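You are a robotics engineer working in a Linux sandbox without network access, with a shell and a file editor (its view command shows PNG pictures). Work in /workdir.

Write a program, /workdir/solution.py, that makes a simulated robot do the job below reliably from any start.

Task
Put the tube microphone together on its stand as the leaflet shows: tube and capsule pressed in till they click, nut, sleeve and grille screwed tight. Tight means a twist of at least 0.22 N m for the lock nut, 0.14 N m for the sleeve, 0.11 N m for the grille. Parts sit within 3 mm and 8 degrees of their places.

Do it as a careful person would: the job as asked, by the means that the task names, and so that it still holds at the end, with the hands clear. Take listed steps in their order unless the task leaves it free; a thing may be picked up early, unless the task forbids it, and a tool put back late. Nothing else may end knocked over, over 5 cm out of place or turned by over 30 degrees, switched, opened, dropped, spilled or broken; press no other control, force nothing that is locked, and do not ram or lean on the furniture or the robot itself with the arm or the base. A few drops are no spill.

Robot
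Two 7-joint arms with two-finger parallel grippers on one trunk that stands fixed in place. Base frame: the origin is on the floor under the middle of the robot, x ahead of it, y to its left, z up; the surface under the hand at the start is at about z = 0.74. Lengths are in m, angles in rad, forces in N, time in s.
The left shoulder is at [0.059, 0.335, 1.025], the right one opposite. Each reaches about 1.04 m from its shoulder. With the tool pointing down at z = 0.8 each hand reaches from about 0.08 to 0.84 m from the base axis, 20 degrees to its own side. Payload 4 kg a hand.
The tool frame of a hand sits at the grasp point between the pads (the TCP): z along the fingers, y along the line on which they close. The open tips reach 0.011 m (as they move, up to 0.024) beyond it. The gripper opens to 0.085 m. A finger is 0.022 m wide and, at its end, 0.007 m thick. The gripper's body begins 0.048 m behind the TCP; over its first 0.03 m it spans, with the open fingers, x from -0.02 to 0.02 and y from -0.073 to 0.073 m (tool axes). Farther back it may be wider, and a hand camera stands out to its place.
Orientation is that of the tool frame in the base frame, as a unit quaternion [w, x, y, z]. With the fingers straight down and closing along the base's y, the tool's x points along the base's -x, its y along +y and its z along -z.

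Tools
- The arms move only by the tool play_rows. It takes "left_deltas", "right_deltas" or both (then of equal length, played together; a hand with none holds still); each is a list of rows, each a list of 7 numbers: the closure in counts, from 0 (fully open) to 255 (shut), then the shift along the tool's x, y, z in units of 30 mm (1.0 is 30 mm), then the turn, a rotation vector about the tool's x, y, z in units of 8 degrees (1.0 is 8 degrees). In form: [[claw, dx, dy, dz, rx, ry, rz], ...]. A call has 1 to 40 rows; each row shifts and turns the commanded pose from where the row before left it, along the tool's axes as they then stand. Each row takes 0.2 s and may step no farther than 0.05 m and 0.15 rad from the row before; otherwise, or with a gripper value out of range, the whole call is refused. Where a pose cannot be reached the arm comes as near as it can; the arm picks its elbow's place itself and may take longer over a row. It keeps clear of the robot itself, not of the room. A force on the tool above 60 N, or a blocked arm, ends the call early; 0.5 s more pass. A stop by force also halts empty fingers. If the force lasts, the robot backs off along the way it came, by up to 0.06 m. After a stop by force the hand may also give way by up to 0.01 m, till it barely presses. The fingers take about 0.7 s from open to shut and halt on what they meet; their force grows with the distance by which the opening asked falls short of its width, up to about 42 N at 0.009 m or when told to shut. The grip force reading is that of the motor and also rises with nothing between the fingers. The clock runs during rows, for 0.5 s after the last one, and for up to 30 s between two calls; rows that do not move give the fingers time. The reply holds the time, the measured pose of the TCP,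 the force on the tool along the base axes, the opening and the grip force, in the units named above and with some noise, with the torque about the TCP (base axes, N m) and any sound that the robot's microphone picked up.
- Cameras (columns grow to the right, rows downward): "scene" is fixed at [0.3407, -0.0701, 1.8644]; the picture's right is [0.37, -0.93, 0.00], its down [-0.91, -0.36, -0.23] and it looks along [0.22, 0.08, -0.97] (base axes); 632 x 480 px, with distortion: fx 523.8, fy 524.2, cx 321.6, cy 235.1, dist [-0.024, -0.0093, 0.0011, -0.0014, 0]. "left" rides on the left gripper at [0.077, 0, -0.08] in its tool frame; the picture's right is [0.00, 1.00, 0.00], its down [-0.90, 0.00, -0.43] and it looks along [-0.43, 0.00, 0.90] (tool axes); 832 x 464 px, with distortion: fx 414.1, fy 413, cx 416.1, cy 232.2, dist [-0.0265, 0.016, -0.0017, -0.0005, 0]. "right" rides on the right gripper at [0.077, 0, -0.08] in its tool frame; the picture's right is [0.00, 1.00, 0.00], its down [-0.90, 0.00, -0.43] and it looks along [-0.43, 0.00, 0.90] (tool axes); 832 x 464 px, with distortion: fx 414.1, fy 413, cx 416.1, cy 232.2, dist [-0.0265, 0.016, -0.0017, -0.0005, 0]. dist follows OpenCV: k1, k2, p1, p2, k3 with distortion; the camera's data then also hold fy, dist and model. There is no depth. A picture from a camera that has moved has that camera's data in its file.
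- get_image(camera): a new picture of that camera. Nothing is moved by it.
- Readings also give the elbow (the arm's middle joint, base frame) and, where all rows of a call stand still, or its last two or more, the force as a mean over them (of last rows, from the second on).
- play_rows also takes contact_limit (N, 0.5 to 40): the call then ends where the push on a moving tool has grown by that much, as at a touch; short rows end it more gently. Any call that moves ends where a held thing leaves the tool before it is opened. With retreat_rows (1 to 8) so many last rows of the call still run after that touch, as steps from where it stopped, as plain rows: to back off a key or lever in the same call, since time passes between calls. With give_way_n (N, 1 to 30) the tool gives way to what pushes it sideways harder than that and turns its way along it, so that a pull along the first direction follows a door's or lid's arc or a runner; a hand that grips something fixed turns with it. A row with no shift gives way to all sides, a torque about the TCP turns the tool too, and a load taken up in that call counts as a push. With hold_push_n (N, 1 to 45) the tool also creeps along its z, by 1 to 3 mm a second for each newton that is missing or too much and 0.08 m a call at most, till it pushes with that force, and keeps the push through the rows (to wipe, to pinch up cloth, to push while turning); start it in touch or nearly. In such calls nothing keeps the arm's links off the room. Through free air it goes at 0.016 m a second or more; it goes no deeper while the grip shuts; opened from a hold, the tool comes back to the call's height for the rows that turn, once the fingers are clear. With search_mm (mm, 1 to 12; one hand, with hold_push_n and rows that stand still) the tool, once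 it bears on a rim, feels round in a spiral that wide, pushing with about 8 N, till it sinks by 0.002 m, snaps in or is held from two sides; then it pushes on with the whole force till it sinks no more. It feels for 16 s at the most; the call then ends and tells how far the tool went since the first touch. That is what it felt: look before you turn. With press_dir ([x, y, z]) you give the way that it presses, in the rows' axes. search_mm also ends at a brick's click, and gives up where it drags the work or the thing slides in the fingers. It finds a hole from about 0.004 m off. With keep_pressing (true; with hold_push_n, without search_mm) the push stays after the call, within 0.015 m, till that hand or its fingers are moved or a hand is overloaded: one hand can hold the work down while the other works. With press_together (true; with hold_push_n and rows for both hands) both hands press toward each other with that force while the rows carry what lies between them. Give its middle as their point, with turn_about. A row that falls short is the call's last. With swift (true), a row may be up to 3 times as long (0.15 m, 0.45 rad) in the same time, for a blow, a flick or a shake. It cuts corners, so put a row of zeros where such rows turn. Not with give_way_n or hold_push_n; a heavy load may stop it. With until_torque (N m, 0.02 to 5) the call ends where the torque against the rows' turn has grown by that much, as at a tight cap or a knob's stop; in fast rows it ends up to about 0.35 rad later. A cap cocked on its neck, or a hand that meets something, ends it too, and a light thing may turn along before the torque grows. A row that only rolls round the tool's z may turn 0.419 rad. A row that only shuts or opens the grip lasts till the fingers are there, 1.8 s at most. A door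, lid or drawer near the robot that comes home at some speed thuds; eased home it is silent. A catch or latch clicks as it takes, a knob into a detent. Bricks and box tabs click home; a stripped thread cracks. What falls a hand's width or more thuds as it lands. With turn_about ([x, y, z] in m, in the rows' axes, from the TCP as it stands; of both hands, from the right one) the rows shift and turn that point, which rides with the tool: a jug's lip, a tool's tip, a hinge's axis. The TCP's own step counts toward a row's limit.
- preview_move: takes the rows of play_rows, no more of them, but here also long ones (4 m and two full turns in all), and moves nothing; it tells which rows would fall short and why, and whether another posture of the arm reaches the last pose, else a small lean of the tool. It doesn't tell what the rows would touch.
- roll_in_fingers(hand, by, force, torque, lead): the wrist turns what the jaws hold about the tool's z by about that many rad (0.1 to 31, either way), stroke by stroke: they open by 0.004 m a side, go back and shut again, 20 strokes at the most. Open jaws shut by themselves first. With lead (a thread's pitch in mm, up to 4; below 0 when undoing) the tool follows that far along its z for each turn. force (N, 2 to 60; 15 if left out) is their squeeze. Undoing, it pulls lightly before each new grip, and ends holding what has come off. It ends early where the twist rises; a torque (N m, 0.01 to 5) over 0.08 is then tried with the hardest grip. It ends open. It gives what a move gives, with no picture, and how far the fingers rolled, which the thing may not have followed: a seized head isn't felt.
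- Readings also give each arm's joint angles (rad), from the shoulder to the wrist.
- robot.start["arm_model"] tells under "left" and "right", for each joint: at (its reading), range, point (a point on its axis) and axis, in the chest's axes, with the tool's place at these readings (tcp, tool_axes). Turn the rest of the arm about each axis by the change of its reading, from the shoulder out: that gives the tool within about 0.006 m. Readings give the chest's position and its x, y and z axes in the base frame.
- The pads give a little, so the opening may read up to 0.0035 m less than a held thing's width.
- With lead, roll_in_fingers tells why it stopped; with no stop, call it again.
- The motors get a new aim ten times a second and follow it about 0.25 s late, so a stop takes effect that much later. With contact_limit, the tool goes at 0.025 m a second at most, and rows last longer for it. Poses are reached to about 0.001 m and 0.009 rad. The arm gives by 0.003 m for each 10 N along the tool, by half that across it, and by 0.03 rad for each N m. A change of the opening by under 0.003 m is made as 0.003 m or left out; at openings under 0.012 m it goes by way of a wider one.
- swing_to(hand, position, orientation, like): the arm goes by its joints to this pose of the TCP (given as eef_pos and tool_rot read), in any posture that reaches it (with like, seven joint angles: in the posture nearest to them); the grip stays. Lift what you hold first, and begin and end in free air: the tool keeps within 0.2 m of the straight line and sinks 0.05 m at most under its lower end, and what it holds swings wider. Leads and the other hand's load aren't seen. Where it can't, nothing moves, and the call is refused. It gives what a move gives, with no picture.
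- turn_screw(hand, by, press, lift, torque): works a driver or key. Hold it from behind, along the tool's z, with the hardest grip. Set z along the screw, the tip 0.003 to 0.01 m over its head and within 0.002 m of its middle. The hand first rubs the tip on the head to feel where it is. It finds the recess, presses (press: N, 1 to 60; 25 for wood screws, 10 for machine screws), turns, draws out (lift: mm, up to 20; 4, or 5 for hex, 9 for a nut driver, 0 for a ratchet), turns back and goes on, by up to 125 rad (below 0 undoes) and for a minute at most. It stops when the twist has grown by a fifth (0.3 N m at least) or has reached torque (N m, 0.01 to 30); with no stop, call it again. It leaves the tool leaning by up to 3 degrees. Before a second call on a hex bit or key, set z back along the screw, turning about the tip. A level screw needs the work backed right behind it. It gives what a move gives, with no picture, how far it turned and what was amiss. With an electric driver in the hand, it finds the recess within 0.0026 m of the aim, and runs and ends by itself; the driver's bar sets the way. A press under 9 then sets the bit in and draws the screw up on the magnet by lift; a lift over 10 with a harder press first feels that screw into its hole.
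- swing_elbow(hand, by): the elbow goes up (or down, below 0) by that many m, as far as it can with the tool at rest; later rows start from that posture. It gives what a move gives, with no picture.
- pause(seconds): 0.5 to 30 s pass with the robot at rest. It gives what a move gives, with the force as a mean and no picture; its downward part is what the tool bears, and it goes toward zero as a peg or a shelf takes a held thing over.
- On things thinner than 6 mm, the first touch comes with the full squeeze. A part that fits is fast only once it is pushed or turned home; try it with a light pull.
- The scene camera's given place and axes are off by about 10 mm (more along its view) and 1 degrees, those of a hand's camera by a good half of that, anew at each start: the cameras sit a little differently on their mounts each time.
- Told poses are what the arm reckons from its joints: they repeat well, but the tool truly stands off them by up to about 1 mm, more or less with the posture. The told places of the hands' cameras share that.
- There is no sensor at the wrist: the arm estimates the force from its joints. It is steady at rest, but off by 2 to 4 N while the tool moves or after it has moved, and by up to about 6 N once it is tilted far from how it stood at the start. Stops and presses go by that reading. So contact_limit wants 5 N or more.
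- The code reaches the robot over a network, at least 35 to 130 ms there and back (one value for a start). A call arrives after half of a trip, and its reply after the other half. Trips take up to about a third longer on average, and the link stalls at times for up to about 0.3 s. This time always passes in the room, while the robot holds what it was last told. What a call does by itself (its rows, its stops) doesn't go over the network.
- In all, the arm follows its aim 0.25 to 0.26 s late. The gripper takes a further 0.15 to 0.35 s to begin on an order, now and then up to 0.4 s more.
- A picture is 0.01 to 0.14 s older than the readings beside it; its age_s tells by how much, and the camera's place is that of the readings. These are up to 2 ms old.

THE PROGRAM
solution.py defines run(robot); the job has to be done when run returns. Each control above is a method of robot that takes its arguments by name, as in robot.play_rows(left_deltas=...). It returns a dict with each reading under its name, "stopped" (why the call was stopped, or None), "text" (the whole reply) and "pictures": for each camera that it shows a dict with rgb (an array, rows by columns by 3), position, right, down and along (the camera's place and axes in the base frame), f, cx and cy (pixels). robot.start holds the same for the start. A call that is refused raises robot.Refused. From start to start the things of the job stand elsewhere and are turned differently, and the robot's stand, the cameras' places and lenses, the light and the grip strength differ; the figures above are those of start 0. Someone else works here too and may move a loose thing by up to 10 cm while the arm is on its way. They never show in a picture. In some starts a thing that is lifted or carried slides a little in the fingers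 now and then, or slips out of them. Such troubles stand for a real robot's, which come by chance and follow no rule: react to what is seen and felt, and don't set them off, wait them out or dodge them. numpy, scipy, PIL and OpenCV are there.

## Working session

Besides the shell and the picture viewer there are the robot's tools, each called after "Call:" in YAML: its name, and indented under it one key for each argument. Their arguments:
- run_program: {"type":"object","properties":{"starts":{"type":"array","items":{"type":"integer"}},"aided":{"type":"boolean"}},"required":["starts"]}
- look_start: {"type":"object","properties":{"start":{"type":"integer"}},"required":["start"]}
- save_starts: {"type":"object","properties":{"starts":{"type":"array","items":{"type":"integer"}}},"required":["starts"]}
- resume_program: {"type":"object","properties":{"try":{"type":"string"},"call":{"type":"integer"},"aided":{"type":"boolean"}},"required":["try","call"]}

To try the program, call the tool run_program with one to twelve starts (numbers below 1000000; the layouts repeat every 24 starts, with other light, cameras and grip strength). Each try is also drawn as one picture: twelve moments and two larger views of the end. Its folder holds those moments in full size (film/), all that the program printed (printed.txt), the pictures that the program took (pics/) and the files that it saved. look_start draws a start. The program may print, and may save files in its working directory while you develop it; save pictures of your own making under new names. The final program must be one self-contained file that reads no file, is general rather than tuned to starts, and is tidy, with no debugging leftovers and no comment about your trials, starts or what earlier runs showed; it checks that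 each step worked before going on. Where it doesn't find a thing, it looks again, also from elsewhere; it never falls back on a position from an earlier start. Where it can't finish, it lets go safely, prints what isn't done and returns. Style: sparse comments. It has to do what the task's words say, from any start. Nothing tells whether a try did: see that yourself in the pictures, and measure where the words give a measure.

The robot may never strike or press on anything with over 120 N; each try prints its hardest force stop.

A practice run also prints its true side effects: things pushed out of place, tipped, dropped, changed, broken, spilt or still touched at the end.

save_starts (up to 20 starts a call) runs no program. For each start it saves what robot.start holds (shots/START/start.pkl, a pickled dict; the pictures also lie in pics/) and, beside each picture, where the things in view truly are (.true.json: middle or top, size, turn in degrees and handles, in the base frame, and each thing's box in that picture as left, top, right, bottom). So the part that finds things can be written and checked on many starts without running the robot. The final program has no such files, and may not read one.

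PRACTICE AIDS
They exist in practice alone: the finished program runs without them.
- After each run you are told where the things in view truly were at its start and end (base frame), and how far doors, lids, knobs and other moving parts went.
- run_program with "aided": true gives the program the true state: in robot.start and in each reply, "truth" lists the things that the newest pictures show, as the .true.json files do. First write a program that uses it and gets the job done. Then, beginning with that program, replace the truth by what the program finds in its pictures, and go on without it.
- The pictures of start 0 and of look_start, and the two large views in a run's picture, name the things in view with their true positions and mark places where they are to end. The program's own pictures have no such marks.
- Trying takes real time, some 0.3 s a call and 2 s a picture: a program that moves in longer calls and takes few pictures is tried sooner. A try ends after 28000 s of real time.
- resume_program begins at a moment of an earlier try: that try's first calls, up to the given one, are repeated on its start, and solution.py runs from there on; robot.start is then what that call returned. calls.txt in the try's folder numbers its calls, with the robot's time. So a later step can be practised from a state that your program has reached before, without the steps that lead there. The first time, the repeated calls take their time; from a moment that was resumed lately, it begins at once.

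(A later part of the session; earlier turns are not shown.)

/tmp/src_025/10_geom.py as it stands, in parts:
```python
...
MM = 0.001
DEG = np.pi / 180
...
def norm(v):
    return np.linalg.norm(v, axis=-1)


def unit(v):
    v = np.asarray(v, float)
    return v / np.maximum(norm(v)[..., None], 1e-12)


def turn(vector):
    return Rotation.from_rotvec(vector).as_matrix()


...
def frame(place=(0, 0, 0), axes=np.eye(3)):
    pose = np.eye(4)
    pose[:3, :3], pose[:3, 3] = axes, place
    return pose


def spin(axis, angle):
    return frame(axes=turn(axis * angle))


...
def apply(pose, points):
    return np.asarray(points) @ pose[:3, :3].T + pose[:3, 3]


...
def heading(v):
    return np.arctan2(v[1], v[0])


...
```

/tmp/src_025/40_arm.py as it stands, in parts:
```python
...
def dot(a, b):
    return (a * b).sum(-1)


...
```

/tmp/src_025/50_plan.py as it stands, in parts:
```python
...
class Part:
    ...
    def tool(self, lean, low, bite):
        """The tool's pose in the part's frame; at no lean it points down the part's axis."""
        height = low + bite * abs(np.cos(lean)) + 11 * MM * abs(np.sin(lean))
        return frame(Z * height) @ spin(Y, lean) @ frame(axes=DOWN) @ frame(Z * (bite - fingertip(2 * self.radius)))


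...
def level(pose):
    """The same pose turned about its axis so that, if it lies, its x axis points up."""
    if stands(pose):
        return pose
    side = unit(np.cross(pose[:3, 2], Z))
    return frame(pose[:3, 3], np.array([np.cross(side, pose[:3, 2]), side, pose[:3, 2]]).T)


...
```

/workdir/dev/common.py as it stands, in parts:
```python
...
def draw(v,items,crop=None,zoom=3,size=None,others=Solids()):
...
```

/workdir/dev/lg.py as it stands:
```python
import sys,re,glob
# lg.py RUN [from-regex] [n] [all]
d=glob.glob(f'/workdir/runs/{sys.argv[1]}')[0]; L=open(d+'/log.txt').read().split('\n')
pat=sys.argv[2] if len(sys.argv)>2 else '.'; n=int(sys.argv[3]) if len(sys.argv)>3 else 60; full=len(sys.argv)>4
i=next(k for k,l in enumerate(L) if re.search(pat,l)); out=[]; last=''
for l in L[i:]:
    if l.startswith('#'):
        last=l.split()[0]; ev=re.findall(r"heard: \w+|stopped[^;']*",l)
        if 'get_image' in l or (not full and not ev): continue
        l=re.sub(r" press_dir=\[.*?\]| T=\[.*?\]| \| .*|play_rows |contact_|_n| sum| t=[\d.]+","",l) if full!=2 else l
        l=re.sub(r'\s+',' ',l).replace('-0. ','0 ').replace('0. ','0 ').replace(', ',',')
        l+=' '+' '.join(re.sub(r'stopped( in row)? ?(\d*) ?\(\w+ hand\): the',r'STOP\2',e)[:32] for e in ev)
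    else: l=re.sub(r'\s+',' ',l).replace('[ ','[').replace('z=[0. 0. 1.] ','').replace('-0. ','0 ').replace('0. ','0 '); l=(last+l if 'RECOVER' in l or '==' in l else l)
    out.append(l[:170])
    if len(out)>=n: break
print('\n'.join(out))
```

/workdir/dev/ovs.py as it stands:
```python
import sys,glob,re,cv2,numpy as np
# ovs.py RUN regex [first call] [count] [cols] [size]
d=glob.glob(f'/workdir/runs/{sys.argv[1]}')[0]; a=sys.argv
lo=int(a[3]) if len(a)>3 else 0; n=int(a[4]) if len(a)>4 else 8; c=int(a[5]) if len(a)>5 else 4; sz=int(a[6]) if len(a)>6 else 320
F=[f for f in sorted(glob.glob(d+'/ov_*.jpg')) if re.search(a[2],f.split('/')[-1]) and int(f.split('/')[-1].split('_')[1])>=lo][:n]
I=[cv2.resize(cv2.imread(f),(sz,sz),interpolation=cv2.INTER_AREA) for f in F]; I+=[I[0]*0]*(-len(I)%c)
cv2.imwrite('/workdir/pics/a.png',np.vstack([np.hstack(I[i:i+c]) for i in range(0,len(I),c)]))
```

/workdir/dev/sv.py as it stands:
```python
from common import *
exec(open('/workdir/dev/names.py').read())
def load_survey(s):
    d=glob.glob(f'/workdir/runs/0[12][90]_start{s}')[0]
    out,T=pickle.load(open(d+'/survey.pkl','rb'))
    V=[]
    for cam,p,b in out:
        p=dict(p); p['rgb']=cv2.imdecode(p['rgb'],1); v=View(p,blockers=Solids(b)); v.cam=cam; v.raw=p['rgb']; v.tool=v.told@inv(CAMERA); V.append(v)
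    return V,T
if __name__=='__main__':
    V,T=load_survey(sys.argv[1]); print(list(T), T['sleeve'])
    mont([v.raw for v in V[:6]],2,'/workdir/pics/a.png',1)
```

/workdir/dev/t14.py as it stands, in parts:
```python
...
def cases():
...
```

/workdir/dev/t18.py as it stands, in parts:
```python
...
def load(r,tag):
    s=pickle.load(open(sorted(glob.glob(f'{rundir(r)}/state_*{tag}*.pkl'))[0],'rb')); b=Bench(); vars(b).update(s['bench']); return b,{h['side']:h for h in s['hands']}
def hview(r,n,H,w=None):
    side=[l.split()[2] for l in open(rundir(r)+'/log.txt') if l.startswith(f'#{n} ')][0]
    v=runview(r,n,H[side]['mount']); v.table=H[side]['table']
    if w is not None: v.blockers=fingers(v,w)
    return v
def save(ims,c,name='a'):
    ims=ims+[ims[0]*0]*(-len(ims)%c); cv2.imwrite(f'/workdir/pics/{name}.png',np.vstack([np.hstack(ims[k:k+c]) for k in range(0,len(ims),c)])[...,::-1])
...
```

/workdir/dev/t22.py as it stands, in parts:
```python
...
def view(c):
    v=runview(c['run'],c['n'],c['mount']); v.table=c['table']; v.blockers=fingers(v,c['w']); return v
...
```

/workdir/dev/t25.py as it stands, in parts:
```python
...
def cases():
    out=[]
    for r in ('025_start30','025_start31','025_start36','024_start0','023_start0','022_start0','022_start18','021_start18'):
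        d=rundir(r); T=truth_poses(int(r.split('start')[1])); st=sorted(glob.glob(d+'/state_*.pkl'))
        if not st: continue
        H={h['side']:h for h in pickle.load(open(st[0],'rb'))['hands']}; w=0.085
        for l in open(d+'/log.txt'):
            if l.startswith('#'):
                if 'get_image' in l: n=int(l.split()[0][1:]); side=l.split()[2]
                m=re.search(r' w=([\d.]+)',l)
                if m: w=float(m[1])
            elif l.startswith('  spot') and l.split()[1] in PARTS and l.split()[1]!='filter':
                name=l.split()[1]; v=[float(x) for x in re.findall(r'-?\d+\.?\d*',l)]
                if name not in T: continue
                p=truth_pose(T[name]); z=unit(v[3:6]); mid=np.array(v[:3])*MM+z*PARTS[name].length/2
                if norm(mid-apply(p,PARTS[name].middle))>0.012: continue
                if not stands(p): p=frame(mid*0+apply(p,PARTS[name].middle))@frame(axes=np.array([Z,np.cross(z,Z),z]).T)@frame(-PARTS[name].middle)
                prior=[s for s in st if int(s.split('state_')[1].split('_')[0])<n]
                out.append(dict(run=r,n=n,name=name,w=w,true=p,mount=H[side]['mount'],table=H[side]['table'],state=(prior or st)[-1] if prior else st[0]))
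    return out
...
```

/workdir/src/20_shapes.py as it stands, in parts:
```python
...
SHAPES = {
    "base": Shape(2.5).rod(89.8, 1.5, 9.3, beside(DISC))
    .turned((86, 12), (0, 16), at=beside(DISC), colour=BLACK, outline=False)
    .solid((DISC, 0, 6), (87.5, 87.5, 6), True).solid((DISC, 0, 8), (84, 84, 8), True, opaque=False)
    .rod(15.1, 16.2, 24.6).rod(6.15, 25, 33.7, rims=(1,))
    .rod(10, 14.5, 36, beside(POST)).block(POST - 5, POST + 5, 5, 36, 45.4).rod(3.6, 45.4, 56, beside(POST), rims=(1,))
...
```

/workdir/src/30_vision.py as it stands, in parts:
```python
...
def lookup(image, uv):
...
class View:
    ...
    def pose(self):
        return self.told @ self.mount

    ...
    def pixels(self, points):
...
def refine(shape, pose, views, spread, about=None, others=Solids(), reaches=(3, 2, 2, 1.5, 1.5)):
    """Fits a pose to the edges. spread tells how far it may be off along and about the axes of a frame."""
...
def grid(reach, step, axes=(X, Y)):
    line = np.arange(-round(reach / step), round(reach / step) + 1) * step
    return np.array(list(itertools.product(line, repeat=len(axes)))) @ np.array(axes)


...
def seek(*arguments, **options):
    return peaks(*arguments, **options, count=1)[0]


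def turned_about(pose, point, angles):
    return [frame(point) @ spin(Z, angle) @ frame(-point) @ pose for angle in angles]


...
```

```bash
cd /workdir/dev; cat > t23.py <<'E'
from t22 import *
ims=[[],[]]
for r,n in (('023_start0',226),('025_start31',238),('025_start31',243),('025_start31',303),('022_start18',353),('025_start31',127)):
    c=[c for c in C if c['run']==r and c['n']==n][0]; v=view(c); g=c['g']; S=SHAPES[c['name']]
    poses=[v.tool@spin(Y,a*DEG)@g for a in range(-9,10,3)]
    p,sc=seek(S,poses,[v],grid(6*MM,0.6*MM,v.tool[:3,[0,2]].T),most=400)
    p,s=refine(S,p,[v],(6e-4,3e-4,6e-4,.002,.02,.002),v.tool)
    crop=(341,180,150,225)
    ims[0].append(draw(v,[(S,v.tool@g)],crop=crop,size=320)); ims[1].append(draw(v,[(S,p)],crop=crop,size=320))
save(ims[0]+ims[1],6)
E
python3 t23.py; cd ..; python3 dev/lg.py 025_start31 "== tube" 75 | cut -c1-140
```

```text
 == tube real 462s
 hunt tube [684.4 -97.2 750.5] z=[-0.907 -0.421 0 ] hx=-153.1 sup 0.30 col 0.94
 spot tube [684.3 -96.9 750.5] z=[-0.903 -0.43 0 ] hx=-140.8 moved [2.3 0.4 0 ] 4.3 sup 0.31 col 0.95 [0.31]
 tube way kept
 plan tube 2.2 right ('ends', -1) SHIFT open 71 1s
 hunt tube [682.9 -96.3 750.5] z=[-0.859 -0.512 0 ] hx=32.5 sup 0.31 col 0.90
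 spot tube [682.9 -96.3 750.5] z=[-0.859 -0.512 0 ] hx=32.5 moved [-1.4 0.7 0 ] 5.3 sup 0.26 col 0.90 [0.2, 0.26]
 spot holder [762.5 -102. 739.9] hx=31.2 moved [0.8 0.4 0.1] 0.0 sup 0.35 col 0.87 [0.35]
 plan tube 0.8 right ('ends', -1) SHIFT open 81 1s
 spot tube [683. -96.4 750.5] z=[-0.863 -0.505 0 ] hx=33.4 moved [0.2 -0.1 0 ] 0.5 sup 0.24 col 0.83 [0.24]
 held tube slid [-0.2 0 0 ] turned [0 0 -0.] sup [0.15 0.11]
 held tube slid [0.3 0 0 ] turned [0 0 0.] sup [0.17 0.13]
#223 36 rows claw 96 [0 0 1.76 0.01 -0.01 -0.02] limit=6 pos=[0.5697,-0.3137,0.763] F=[-1.4,0.2,1.0] w=0.0569 g=16.5 STOP36 force on the too
 lowered tube -2.8
#226 == tube real 497s
 hunt tube [538.8 -318.3 750.5] z=[1. -0.022 0 ] hx=4.7 sup 0.17 col 0.95
 spot tube [538.8 -318.3 750.5] z=[1. -0.022 0 ] hx=4.7 moved [-59.7 1.7 0 ] 178.7 sup 0.15 col 0.95 [0.13, 0.15]
 tube way kept
 plan tube 0.7 right (75, 0) direct open 45 0s
 hunt tube [545.1 -316.6 750.5] z=[0.998 -0.068 0 ] hx=178.6 sup 0.25 col 0.93
 spot tube [545.1 -316.7 750.5] z=[0.998 -0.063 0 ] hx=8.4 moved [6.3 1.5 0 ] 2.3 sup 0.24 col 0.92 [0.24]
 plan tube -0.0 right (75, 0) direct open 45 0s
 spot tube [545.3 -316.9 750.5] z=[0.998 -0.058 0 ] hx=-2.4 moved [0.3 -0.1 0 ] 0.3 sup 0.23 col 0.92 [0.23]
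 held tube slid [0 -0.2 -0.1] turned [0 0 -0.] sup [0.31 0.27]
 held tube slid [0.2 0 0.1] turned [0 0 0.] sup [0.42 0.35]
 base moved [-0.1 -0.5 0.9] 0.0 sup [0.39 0.44 0.42] [-0.8 0.2 40 ] 
 held tube slid [-0.8 0 -0.6] turned [0 0 0.] sup [0.31 0.3 ]
 base moved [-0.3 -0.4 0.6] 0.0 sup [0.42 0.32 0.43] [-0.7 0.1 40 ] 
 held tube slid [0 0 0.] turned [0 0 -0.] sup [0.31 0.33]
 base moved [-0.1 -0.3 0.3] 0.0 sup [0.42 0.26 0.42] [-0.7 0.1 40 ] 
#247 11 rows claw 228 [-0.52 0 0.14 0 0 0 ] limit=6 pos=[0.6307,0.0668,0.8671] F=[-0.6,0.8,3.8] w=0.0205 g=35.8 STOP6 force on the tool chan
 lowered tube 7.0
 held tube slid [-1.2 -0.1 1. ] turned [0 0 0.] sup [0.32 0.37]
#249 8 rows claw 228 [-0.36 0 0.13 -0.01 -0.04 0 ] limit=9 pos=[0.6308,0.0672,0.8671] F=[-0.1,0.8,3.2] w=0.0205 g=36.3 STOP6 force on the to
 lowered tube 5.5
 held tube slid [0.1 0 0 ] turned [0 0 -0.] sup [0.36 0.33]
 base moved [-0.1 -0.3 0.1] 0.0 sup [0.38 0.42 0.41] [-0.5 0 40 ] 
 held tube slid [0 0 -0.] turned [0 0 0.] sup [0.29 0.32]
 base moved [-0.1 -0.1 0.3] 0.0 sup [0.38 0.29 0.4 ] [-0.4 -0.1 40 ] 
 held tube slid [0 0.1 0 ] turned [0 0 -0.] sup [0.37 0.37]
 base moved [0 0 0.2] 0.0 sup [0.39 0.35 0.4 ] [-0.4 -0.1 40 ] 
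#260 11 rows claw 228 [-0.52 0 0.14 0 0 0 ] limit=6 pos=[0.6304,0.0663,0.8666] F=[-0.9,1.6,2.5] w=0.0205 g=35.5 STOP8 force on the tool chan
 lowered tube 4.6
 held tube slid [0 -0.1 0.1] turned [0 0 0.] sup [0.4 0.31]
#262 8 rows claw 228 [-0.34 -0.01 0.09 -0.02 -0.01 0.01] limit=9 pos=[0.6305,0.0662,0.8664] F=[-1.2,1.9,3.1] w=0.0205 g=35.7 STOP7 force on 
 lowered tube 4.3
 held tube slid [0.1 0 -0.1] turned [0 0 -0.] sup [0.34 0.33]
 base moved [-0.3 0 0 ] 0.0 sup [0.36 0.4 0.4 ] [-0.2 -0.3 40 ] 
 held tube slid [-0.2 0 -0.1] turned [0 0 -0.] sup [0.26 0.29]
 base moved [0.1 0 0 ] 0.0 sup [0.37 0.28 0.4 ] [-0.1 -0.4 40 ] 
 held tube slid [0 0.1 0 ] turned [0 0 -0.] sup [0.33 0.33]
 base moved [0 -0.1 0.2] 0.0 sup [0.37 0.34 0.39] [-0.1 -0.5 40 ] 
#273 11 rows claw 228 [-0.52 0 0.14 0 0 0 ] limit=6 pos=[0.6297,0.066,0.8663] F=[0.1,1.3,3.0] w=0.0205 g=35.6 STOP9 force on the tool change
 lowered tube 4.2
 held tube slid [0.1 0 0.1] turned [0 0 0.] sup [0.37 0.34]
#275 7 rows claw 228 [-0.33 0 0.08 -0.02 -0.05 0.03] limit=9 pos=[0.6297,0.0661,0.8664] F=[1.1,1.9,2.3] w=0.0205 g=36.2 STOP7 force on the t
 lowered tube 4.3
#278 RECOVER it does not go onto its seat
 held tube slid [-0.1 0 0.2] turned [0 0 -0.] sup [0.33 0.31]
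 lowered tube -2.9
#286 == tube real 657s
 hunt tube [486.5 160.2 750.5] z=[-1. -0.004 0 ] hx=-1.9 sup 0.16 col 0.96
 spot tube [486.5 160.2 750.5] z=[-1. -0.004 0 ] hx=-1.9 moved [8. 0.2 0 ] 0.2 sup 0.14 col 0.96 [0.06, 0.14]
 tube way kept
 plan tube 0.7 right (60, 0) direct open 45 0s
 hunt tube [480.5 159.4 750.6] z=[-1. 0.003 0 ] hx=-179.7 sup 0.36 col 0.95
 spot tube [480.5 159.4 750.6] z=[-1. 0.003 0 ] hx=-179.7 moved [-6. -0.8 0.1] 0.4 sup 0.36 col 0.95 [0.36]
 plan tube 0.2 right (60, 0) direct open 45 0s
 spot tube [480 159.3 750.8] z=[-1. 0.002 0 ] hx=179.7 moved [-0.5 0 0.2] 0.1 sup 0.41 col 0.96 [0.41]
 held tube slid [0.2 0.1 -0.1] turned [0 0 -0.] sup [0.28 0.13]
 held tube slid [0 0 0.2] turned [0 0 -0.] sup [0.27 0.24]
 base moved [0.3 0.5 -0.4] 0.0 sup [0.33 0.38 0.43] [-0.3 -0.5 40 ] 
 held tube slid [0.2 -0.1 0 ] turned [0 0 -0.] sup [0.33 0.25]
 base moved [-0.1 0.1 -0.5] 0.0 sup [0.37 0.41 0.45] [-0.4 -0.6 40 ] 
 held tube slid [-0.3 0.1 0.2] turned [0 0 -0.] sup [0.3 0.34]
```

View /workdir/pics/a.png

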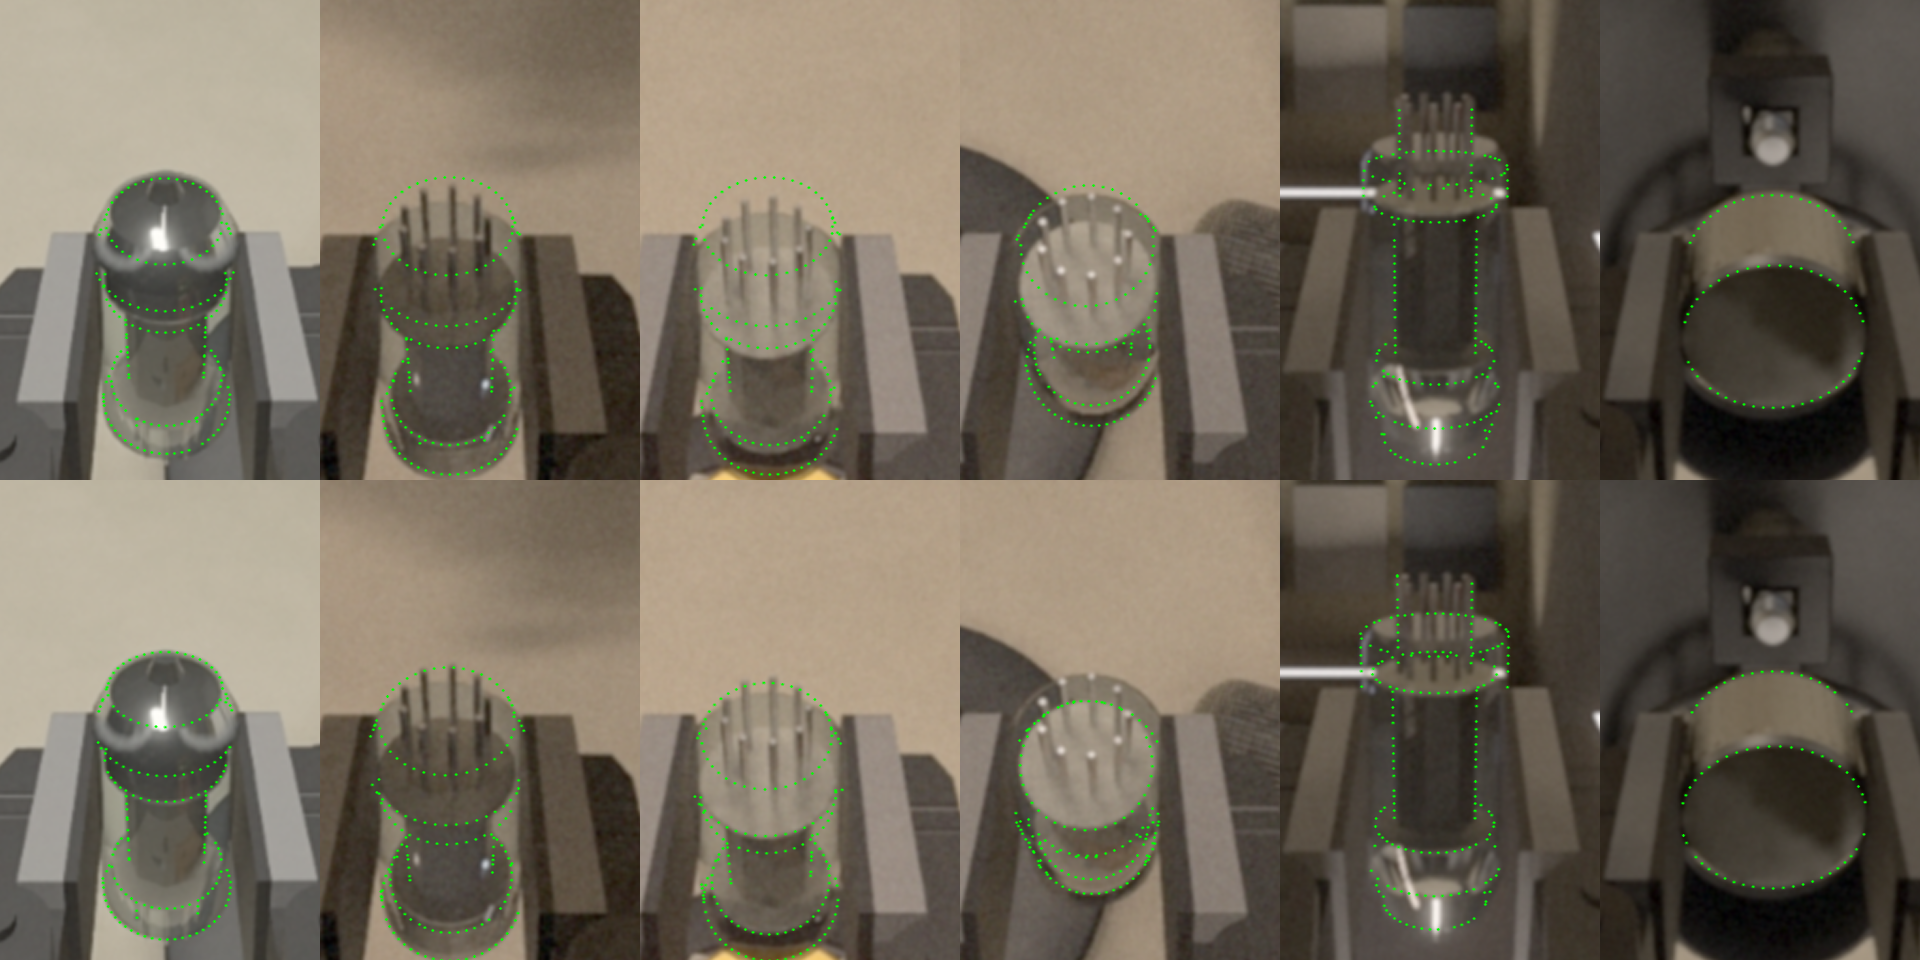

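```bash
cd /workdir; cat dev/t14.py dev/t15.py; python3 dev/ovs.py 025_start31 "spot_tube" 200 10 5 380
```

```text
from sv import *
R=pickle.load(open('sv_truth.pkl','rb'))
def rect(v,p):
    a=p[:3,2]; side=unit(np.cross(a,v.pose[:3,3]-apply(p,Z*.028)))
    z,y=np.meshgrid(np.arange(62,-8,-.5)*MM,np.arange(-17,17,.5)*MM,indexing='ij')
    return lookup(v.rgb,v.pixels(p[:3,3]+z[...,None]*a+y[...,None]*side))
def cases():
    S=state('022_start18','tube'); mount=S['hands'][0]['mount']; out=[]
    def lp(x,y,ax): return level(frame((x*MM,y*MM,.7505),turn(Z*heading(ax))@turn(Y*90*DEG)))
    for n,p in [(n,lp(465.8,-296.8,(-.3,.953))) for n in (277,292,322,325,340,343)]+[(n,lp(657.6,279.2,(-1,-.003))) for n in (381,405,407)]:
        v=runview('022_start18',n,mount); v.table=S['hands'][0]['table']; out.append((n,v,p))
    for s in range(100,124):
        V,T=load_survey(s); V=V[:6]; mounts,poses=R[s]; p=poses['tube']
        for v in V: v.mount=mounts[v.cam]; v.table=v.table_colour()
        c=apply(p,Z*.028); V=[v for v in V if len(v.visible(c+grid(.03,.03),Solids(),Solids()))==9]
        if V: out.append((s,min(V,key=lambda v:norm(v.pose[:3,3]-c)),p))
    return out
if __name__=='__main__':
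    ims=[]
    for n,v,p in cases():
        r=rect(v,p); r=np.clip(r/np.median(r)*150,0,255).astype(np.uint8); r=cv2.resize(r,None,fx=1.6,fy=1.6,interpolation=cv2.INTER_CUBIC); cv2.putText(r,str(n),(2,12),0,.4,(255,255,0),1); ims.append(r)
    mont(ims,11,'/workdir/pics/a.png',1)
from t14 import *
def strip(v,p):
    axis=p[:3,2]; mid=apply(p,Z*.0266); side=unit(np.cross(axis,v.pose[:3,3]-mid))
    z,y=np.meshgrid(np.arange(-27,27.1,.5)*MM,np.arange(-12,12.1,.5)*MM,indexing='ij')
    return np.log(lookup(v.rgb,v.pixels(mid+z[...,None]*axis+y[...,None]*side)).mean(2)+4),z/MM,y/MM
def feats(v,p):
    g,z,y=strip(v,p); gz,gy=np.gradient(g); out=[]; lap=abs(np.gradient(gy,axis=1))+abs(np.gradient(gz,axis=0))
    for s in (1,-1):
        d=z*s
        dark=np.percentile(g[(d>15)&(d<25)&(abs(y)<6)],30)
        fl=(d>19.4)&(d<25)&(abs(y)>7)&(abs(y)<10.6)
        fl2=(d>20.4)&(d<25)&(abs(y)>7.4)&(abs(y)<10.6)
        out.append([-dark,np.log(np.hypot(gz,gy)[fl].mean()),np.log(lap[fl].mean()),np.log(lap[fl2].mean())])
    return np.subtract(*out)
if __name__=='__main__':
  C=cases(); F=[]
  for n,v,p in C:
    if n==112: p=turned_about(p,apply(p,Z*.0266),[np.pi])[0]
    f=np.array([feats(v,p@frame((0,dy*MM,dz*MM))) for dz,dy in ((0,0),(1.5,0),(-1.5,0),(0,.7),(0,-.7))]); F.append(f)
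    w=v.pose[:3,3]-apply(p,Z*.0266)
    print(n,round(np.arcsin(dot(unit(w),p[:3,2]))/DEG),round(norm(w),2),f[0].round(2),f.min(0).round(2), (f@[2,0,1,0]).min().round(2))
```

View /workdir/pics/a.png

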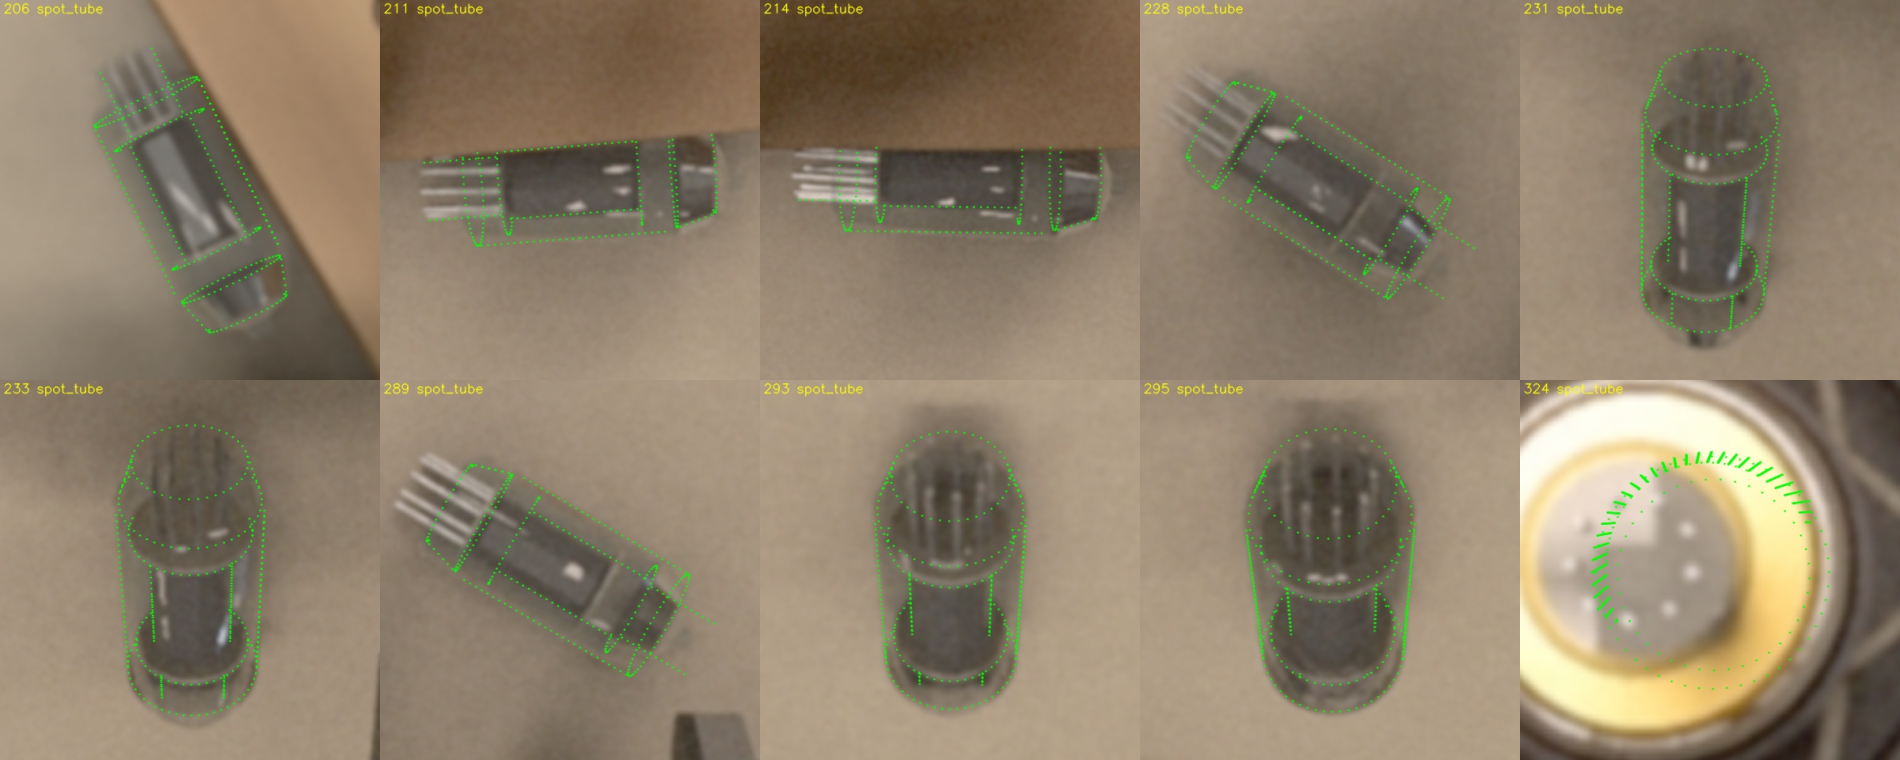

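```bash
cd /workdir/dev; grep -n "tube way" -B6 ../runs/025_start30/log.txt ../runs/023_start0/log.txt | grep -E "get_image|spot" | cut -c1-170; cat > t27.py <<'E'
from t14 import *
from t18 import load,hview,save
def lp(x,y,ax): return level(frame((x*MM,y*MM,.7505),turn(Z*heading(ax))@turn(Y*90*DEG)))
def allcases():
    out=[]
    for n,v,p in cases():
        if n==112: p=turned_about(p,apply(p,Z*.0266),[np.pi])[0]
        out.append((str(n),v,p))
    for r,n,p in (('025_start31',206,lp(684.3,-96.9,(-.903,-.43))),('025_start31',211,lp(682.9,-96.3,(-.859,-.512))),('025_start31',214,lp(683,-96.4,(-.863,-.505))),
                  ('025_start31',228,lp(598.3,-320,(-1,.04))),('025_start31',289,lp(427.5,159.7,(1,0))),('025_start30',246,lp(551.7,132.5,(.535,-.845))),('023_start0',210,None)):
        b,H=load(r,'tube')
        try: v=hview(r,n,H)
        except Exception as e: print(r,n,e); continue
        if p is None: p=eval(sys.argv[1])
        out.append((f'{r[-2:]}/{n}',v,p))
    return [c for c in out if abs(dot(unit(c[1].pose[:3,3]-apply(c[2],Z*.0266)),c[2][:3,2]))<0.55]
def strip(v,p):
    axis=p[:3,2]; side=unit(np.cross(axis,v.pose[:3,3]-apply(p,Z*.0266)))
    z,y=np.meshgrid(np.arange(-16,70.1,.5)*MM,np.arange(-16,16.1,.5)*MM,indexing='ij')
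    return lookup(v.rgb,v.pixels(p[:3,3]+z[...,None]*axis+y[...,None]*side))
if __name__=='__main__':
    ims=[]
    for n,v,p in allcases():
        r=strip(v,p)[::-1]; r=np.clip(r/np.median(r)*150,0,255).astype(np.uint8); r=cv2.resize(r,None,fx=1.9,fy=1.9,interpolation=cv2.INTER_CUBIC); cv2.putText(r,str(n),(2,12),0,.45,(255,255,0),1)
        for z in (0,14.6,38.6,51.7): y=int((70-z)*2*1.9); r[y,:12]=(0,255,0)
        ims.append(r)
    save(ims,15)
E
grep "spot tube" ../runs/023_start0/log.txt | cut -c1-100
```

```text
../runs/025_start30/log.txt-369-#246 get_image left
../runs/025_start30/log.txt-371-  spot tube [556.5 135.6 750.5] z=[ 0.495 -0.869  0.   ] hx=119.2 moved [4.  2.7 0.1] 2.6 sup 0.26 col 0.78 [0.21, 0.26]
../runs/023_start0/log.txt-308-#210 get_image left
../runs/023_start0/log.txt-310-  spot tube [ 492.7 -164.4  750.7] z=[0.947 0.321 0.   ] hx=-161.8 moved [ 0.2 -2.4 -0. ] 2.4 sup 0.28 col 0.86 [0.28]
  spot tube [ 492.7 -164.4  750.7] z=[0.947 0.321 0.   ] hx=-161.8 moved [ 0.2 -2.4 -0. ] 2.4 sup 0.
  spot tube [ 493.3 -161.4  750.8] z=[0.961 0.276 0.   ] hx=-167.2 moved [0.6 3.  0. ] 2.7 sup 0.62 
  spot tube [ 493.2 -161.7  750.9] z=[ 0.959  0.282 -0.   ] hx=19.3 moved [-0.1 -0.3  0.1] 0.4 sup 0
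```

```bash
cd /workdir/dev; sed -i "s/('023_start0',210,None)/('023_start0',210,lp(493.2,-161.7,(.959,.282)))/" t27.py; python3 t27.py
```

```text
(no output)
```

View /workdir/pics/a.png

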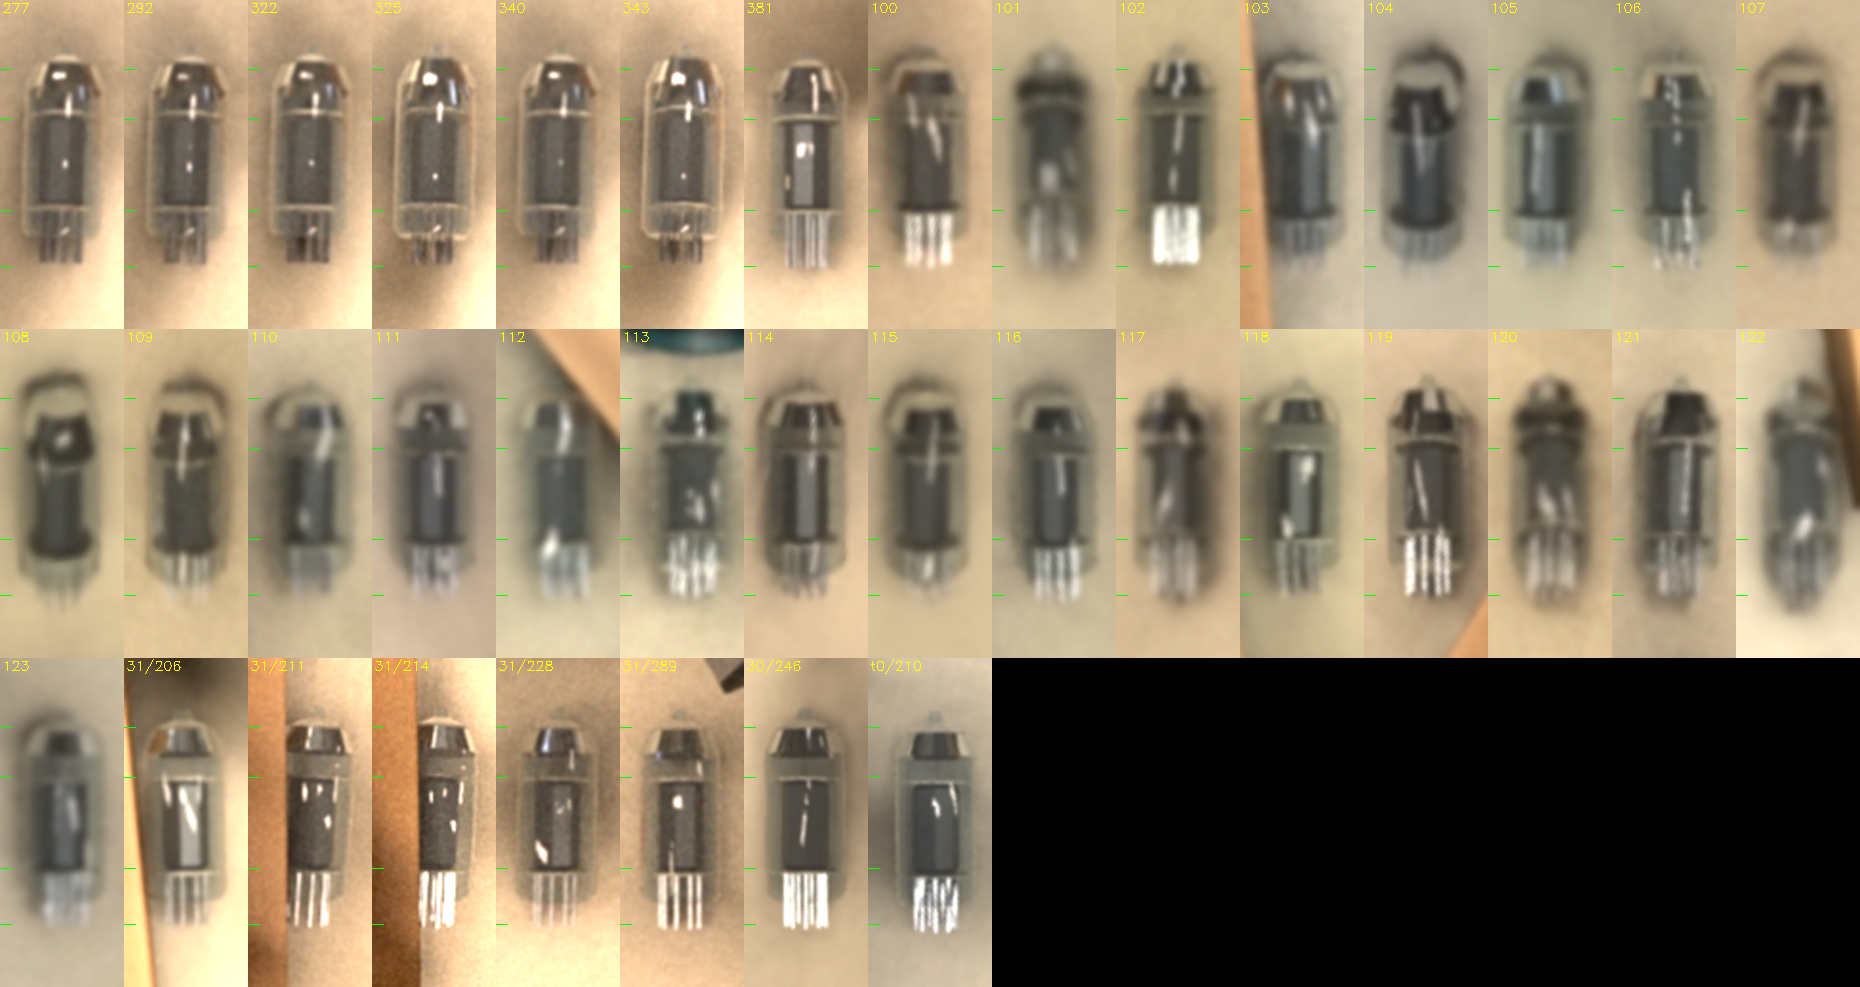

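```bash
cd /workdir/dev; cat > t28.py <<'E'
from t27 import *
if not os.path.exists('/tmp/strips.pkl'):
    def strip(v,p):
        axis=p[:3,2]; side=unit(np.cross(axis,v.pose[:3,3]-apply(p,Z*.0266)))
        z,y=np.meshgrid(np.arange(-24,76.1,.5)*MM,np.arange(-16,16.1,.5)*MM,indexing='ij')
        return lookup(v.rgb,v.pixels(p[:3,3]+z[...,None]*axis+y[...,None]*side))
    pickle.dump([(n,strip(v,p),norm(v.pose[:3,3]-p[:3,3]),dot(unit(v.pose[:3,3]-apply(p,Z*.0266)),p[:3,2])) for n,v,p in allcases()],open('/tmp/strips.pkl','wb'))
D=pickle.load(open('/tmp/strips.pkl','rb'))
z=np.arange(-24,76.1,.5); y=np.arange(-16,16.1,.5)
def prof(s):
    L=np.log(s+4); g=L.mean(2); c=abs(y)<=5
    cool=np.median((L[...,2]-L[...,0])[:,c],1); light=np.percentile(g[:,c],30,axis=1)
    gs=cv2.GaussianBlur(g,(0,0),sigmaX=0.5,sigmaY=3); st=np.median(abs(gs[:,4:]+gs[:,:-4]-2*gs[:,2:-2])[:,c[2:-2]],1)
    return cool-np.median(cool[(z<-3)|(z>58)]),light-np.median(light[(z<-3)|(z>58)]),np.log(st+0.004)
if __name__=='__main__':
  ims=[]
  for n,s,d,a in D:
    im=np.full((150,202,3),255,np.uint8)
    for zz in (0,14.6,38.6,51.7): im[:,int((zz+24)*2)]=200
    for f,col,k,o in zip(prof(s),((0,0,255),(0,0,0),(255,0,0)),(130,50,22),(75,50,10)):
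        cv2.polylines(im,[np.c_[np.arange(len(f)),o-f*k].astype(np.int32)],False,col,1)
    cv2.putText(im,f'{n} {d:.2f} {a:.1f}',(2,12),0,.4,(0,120,0),1); im[:,-1]=0; im[-1]=0; ims.append(im)
  save(ims,8)
E
python3 t28.py
```

```text
(no output)
```

View /workdir/pics/a.png

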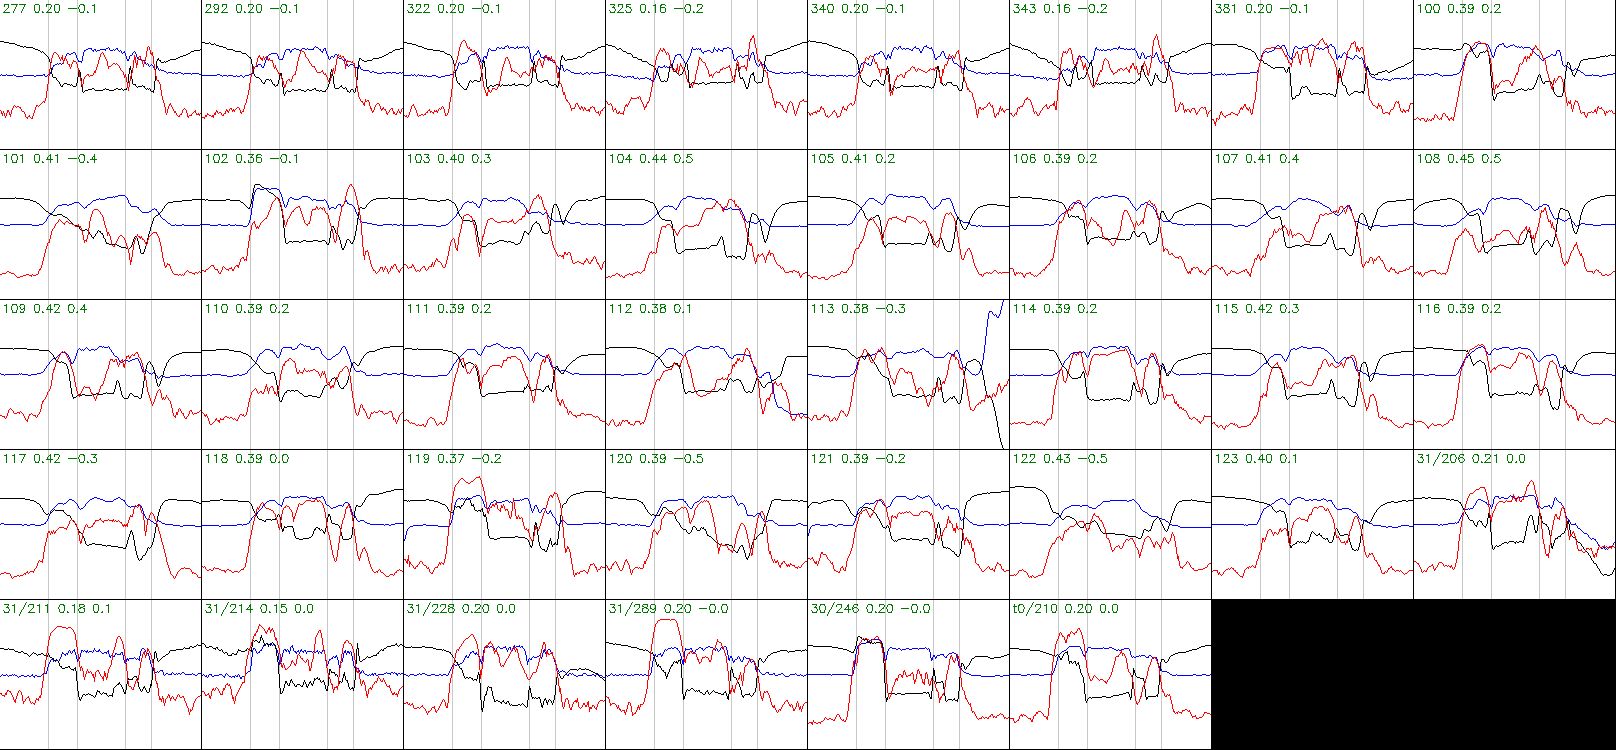

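```bash
cd /workdir/dev; cat > t29.py <<'E'
from t28 import *
def terms(s,flip,off):
    cool,light,st=prof(s[::-1] if flip else s); zz=z-off
    m=lambda f,a,b: f[(zz>=a)&(zz<=b)].mean()
    return [m(cool,1,9)-m(cool,-9,-1),m(cool,43,51)-m(cool,54,62),m(light,8,13.5)-m(light,15.5,21),m(light,52.5,56)-m(light,46,51),
            m(light,39.5,44)-(m(light,33,38)+m(light,46,51))/2,m(light,1,13)-m(light,46,51),m(st,1,9)-m(st,-9,-2),m(st,1,13)-m(st,39,51)]
offs=np.arange(-11,11.1,.5)
T=np.array([[[terms(s,f,o) for o in offs] for f in (0,1)] for n,s,d,a in D])
close=np.array([d<0.3 for n,s,d,a in D])
for w in ([4,4,1,1,1,0,0,0],[6,6,1,1,1,0,0,0],[6,6,1,1,1,1,0,0],[4,4,1,1,1,0,.3,0],[4,4,1,1,1,0,.3,.3],[4,4,1,1,1,.5,.3,.3],[5,5,1,1,0,1,0,0],[0,0,1,1,1,0,0,0]):
    S=T@w; mar=S[:,0].max(1)-S[:,1].max(1); off=offs[S[:,0].argmax(1)]
    print(w,'close',np.sort(mar[close])[:4].round(2),'far',np.sort(mar[~close])[:4].round(2),'off',abs(off[close]).max(),abs(off[~close]).max(),[D[k][0] for k in np.argsort(mar)[:4]])
E
python3 t29.py
```

```text
[4, 4, 1, 1, 1, 0, 0, 0] close [0.01 0.1  0.19 0.25] far [-0.01  0.17  0.28  0.3 ] off 3.0 5.5 ['108', '322', '340', '104']
[6, 6, 1, 1, 1, 0, 0, 0] close [0.01 0.11 0.19 0.26] far [0.09 0.26 0.28 0.29] off 3.0 5.5 ['322', '108', '340', '277']
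[6, 6, 1, 1, 1, 1, 0, 0] close [-0.06  0.19  0.37  0.39] far [0.11 0.37 0.67 0.67] off 3.0 5.5 ['322', '108', '340', '122']
[4, 4, 1, 1, 1, 0, 0.3, 0] close [0.13 0.17 0.2  0.22] far [0.16 0.17 0.23 0.24] off 2.5 5.0 ['340', '110', '122', '277']
[4, 4, 1, 1, 1, 0, 0.3, 0.3] close [0.07 0.09 0.1  0.18] far [-0.29 -0.24 -0.21 -0.01] off 2.5 7.5 ['103', '107', '110', '104']
[4, 4, 1, 1, 1, 0.5, 0.3, 0.3] close [0.11 0.14 0.15 0.27] far [0.01 0.13 0.3  0.43] off 2.5 5.0 ['103', '343', '110', '340']
[5, 5, 1, 1, 0, 1, 0, 0] close [-0.09  0.13  0.25  0.4 ] far [0.26 0.38 0.46 0.66] off 3.5 5.5 ['322', '340', '277', '108']
[0, 0, 1, 1, 1, 0, 0, 0] close [-0.02  0.08  0.16  0.17] far [-0.21 -0.05 -0.02  0.11] off 3.0 6.5 ['108', '120', '322', '104']
```

```bash
cd /workdir/dev; cat > t29.py <<'E'
from t28 import *
def terms(s,flip):
    s=s[::-1] if flip else s
    cool,light,st=prof(s); g=np.log(s+4).mean(2); lines=sum(np.abs(np.gradient(np.gradient(g,axis=k),axis=k)) for k in (0,1))
    fl=np.log(lines[:,abs(abs(y)-8.8)<1.8].mean(1)+1e-4); out=[]
    for off in offs:
        zz=z-off; m=lambda f,a,b: f[(zz>=a)&(zz<=b)].mean()
        out.append([m(cool,1,9)-m(cool,-9,-1)+m(cool,43,51)-m(cool,54,62),m(light,8,13.5)-m(light,15.5,21),m(light,52.5,56)-m(light,46,51),
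            m(light,39.5,44)-(m(light,33,38)+m(light,46,51))/2,m(light,1,13)-m(light,46,51),m(st,1,9)-m(st,-9,-2),m(fl,46,52)-m(fl,1,7)])
    return out
offs=np.arange(-11,11.1,.5)
T=np.array([[terms(s,f) for f in (0,1)] for n,s,d,a in D])
close=np.array([d<0.3 for n,s,d,a in D])
for w in ([5,1,1,1,0,0,.5],[5,1,1,1,0,0,1],[5,1,1,1,1,0,1],[5,1,1,1,1,.3,1],[8,1,1,1,1,0,1],[8,1,1,0,1,0,1],[8,1,0,0,1,0,1],[8,0,0,0,2,0,1],[8,1,1,1,0,0,1],[6,1,1,0,0,0,.7],[6,2,1,0,0,0,1]):
    S=T@w; mar=S[:,0].max(1)-S[:,1].max(1); off=offs[S[:,0].argmax(1)]
    print(w,'close',np.sort(mar[close])[:4].round(2),'far',np.sort(mar[~close])[:4].round(2),'off',abs(off[close]).max(),abs(off[~close]).max(),[D[k][0] for k in np.argsort(mar)[:4]],np.median(mar).round(1),off[close])
E
python3 t29.py
```

```text
[5, 1, 1, 1, 0, 0, 0.5] close [0.24 0.59 0.74 0.94] far [0.25 0.4  0.52 0.77] off 2.0 8.5 ['31/206', '101', '103', '120'] 1.3 [ 1.   1.   1.5  1.   1.   2.  -0.5 -1.   0.   0.  -1.  -1.  -1.  -2. ]
[5, 1, 1, 1, 0, 0, 1] close [-0.06  0.67  0.83  0.84] far [-0.09 -0.04  0.32  0.61] off 2.5 10.0 ['101', '31/206', '103', '120'] 1.5 [-0.5  0.   0.   0.5  0.   0.5 -0.5 -1.5 -0.5 -0.5 -1.5 -1.5 -1.5 -2.5]
[5, 1, 1, 1, 1, 0, 1] close [0.43 0.59 0.86 0.97] far [-0.32  0.26  0.83  0.91] off 2.5 10.0 ['103', '101', '31/206', '343'] 1.7 [-0.5  0.   0.  -1.   0.   0.5 -0.5 -1.5 -0.5 -0.5 -1.5 -1.5 -1.5 -2.5]
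[5, 1, 1, 1, 1, 0.3, 1] close [0.94 1.22 1.25 1.71] far [0.01 0.51 1.18 1.4 ] off 2.5 9.5 ['103', '101', '343', '120'] 2.1 [-0.5  0.   0.  -1.   0.   0.5 -0.5 -1.5 -0.5 -0.5 -1.5 -1.5 -1.5 -2.5]
[8, 1, 1, 1, 1, 0, 1] close [0.7  0.73 1.1  1.34] far [-0.03  0.42  1.3   1.36] off 2.0 10.0 ['103', '101', '31/206', '343'] 2.2 [-0.5  0.   0.   0.5  0.   1.5 -0.5 -1.5 -0.5 -0.5 -1.5 -1.5 -1.5 -2. ]
[8, 1, 1, 0, 1, 0, 1] close [0.46 0.52 0.83 1.1 ] far [-0.2   0.44  1.03  1.42] off 2.0 10.0 ['103', '101', '31/206', '343'] 2.0 [-0.5  0.   0.   0.5  0.   2.  -0.5 -1.5 -0.5 -0.5 -1.5 -1.5 -1.5 -2. ]
[8, 1, 0, 0, 1, 0, 1] close [0.28 0.37 0.81 1.  ] far [-0.24  0.48  0.53  1.44] off 11.0 10.0 ['103', '343', '31/206', '118'] 1.9 [ -1.5 -11.    0.   -1.5  -1.   -1.   -0.5  -1.   -1.   -0.5  -2.   -2.   -1.5  -2.5]
[8, 0, 0, 0, 2, 0, 1] close [0.14 0.36 0.79 1.05] far [-0.53  0.71  1.36  1.58] off 11.0 11.0 ['103', '343', '31/206', '118'] 2.2 [ -2.  -11.   -2.   -1.5  -1.5  -1.   -1.   -1.5  -1.   -0.5  -2.   -2.   -1.5  -2.5]
[8, 1, 1, 1, 0, 0, 1] close [0.05 0.77 0.84 1.1 ] far [0.09 0.25 0.75 1.19] off 2.0 10.0 ['31/206', '101', '103', '120'] 1.8 [-0.5  0.   0.   0.5  0.   1.5 -0.5 -1.  -0.5 -0.5 -1.5 -1.5 -1.5 -2. ]
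[6, 1, 1, 0, 0, 0, 0.7] close [0.15 0.53 0.64 0.71] far [0.1  0.15 0.61 0.73] off 2.0 8.5 ['101', '31/206', '103', '31/228'] 1.4 [ 1.   1.   1.   0.5  0.5  2.  -0.5 -1.  -0.5 -0.5 -1.5 -1.  -1.  -2. ]
[6, 2, 1, 0, 0, 0, 1] close [0.06 0.64 0.8  0.93] far [-0.21  0.02  0.49  0.54] off 2.5 10.0 ['101', '103', '31/206', '118'] 1.5 [-0.5  0.   1.   0.5  0.5  2.  -0.5 -1.  -0.5 -0.5 -1.5 -1.  -1.5 -2.5]
```

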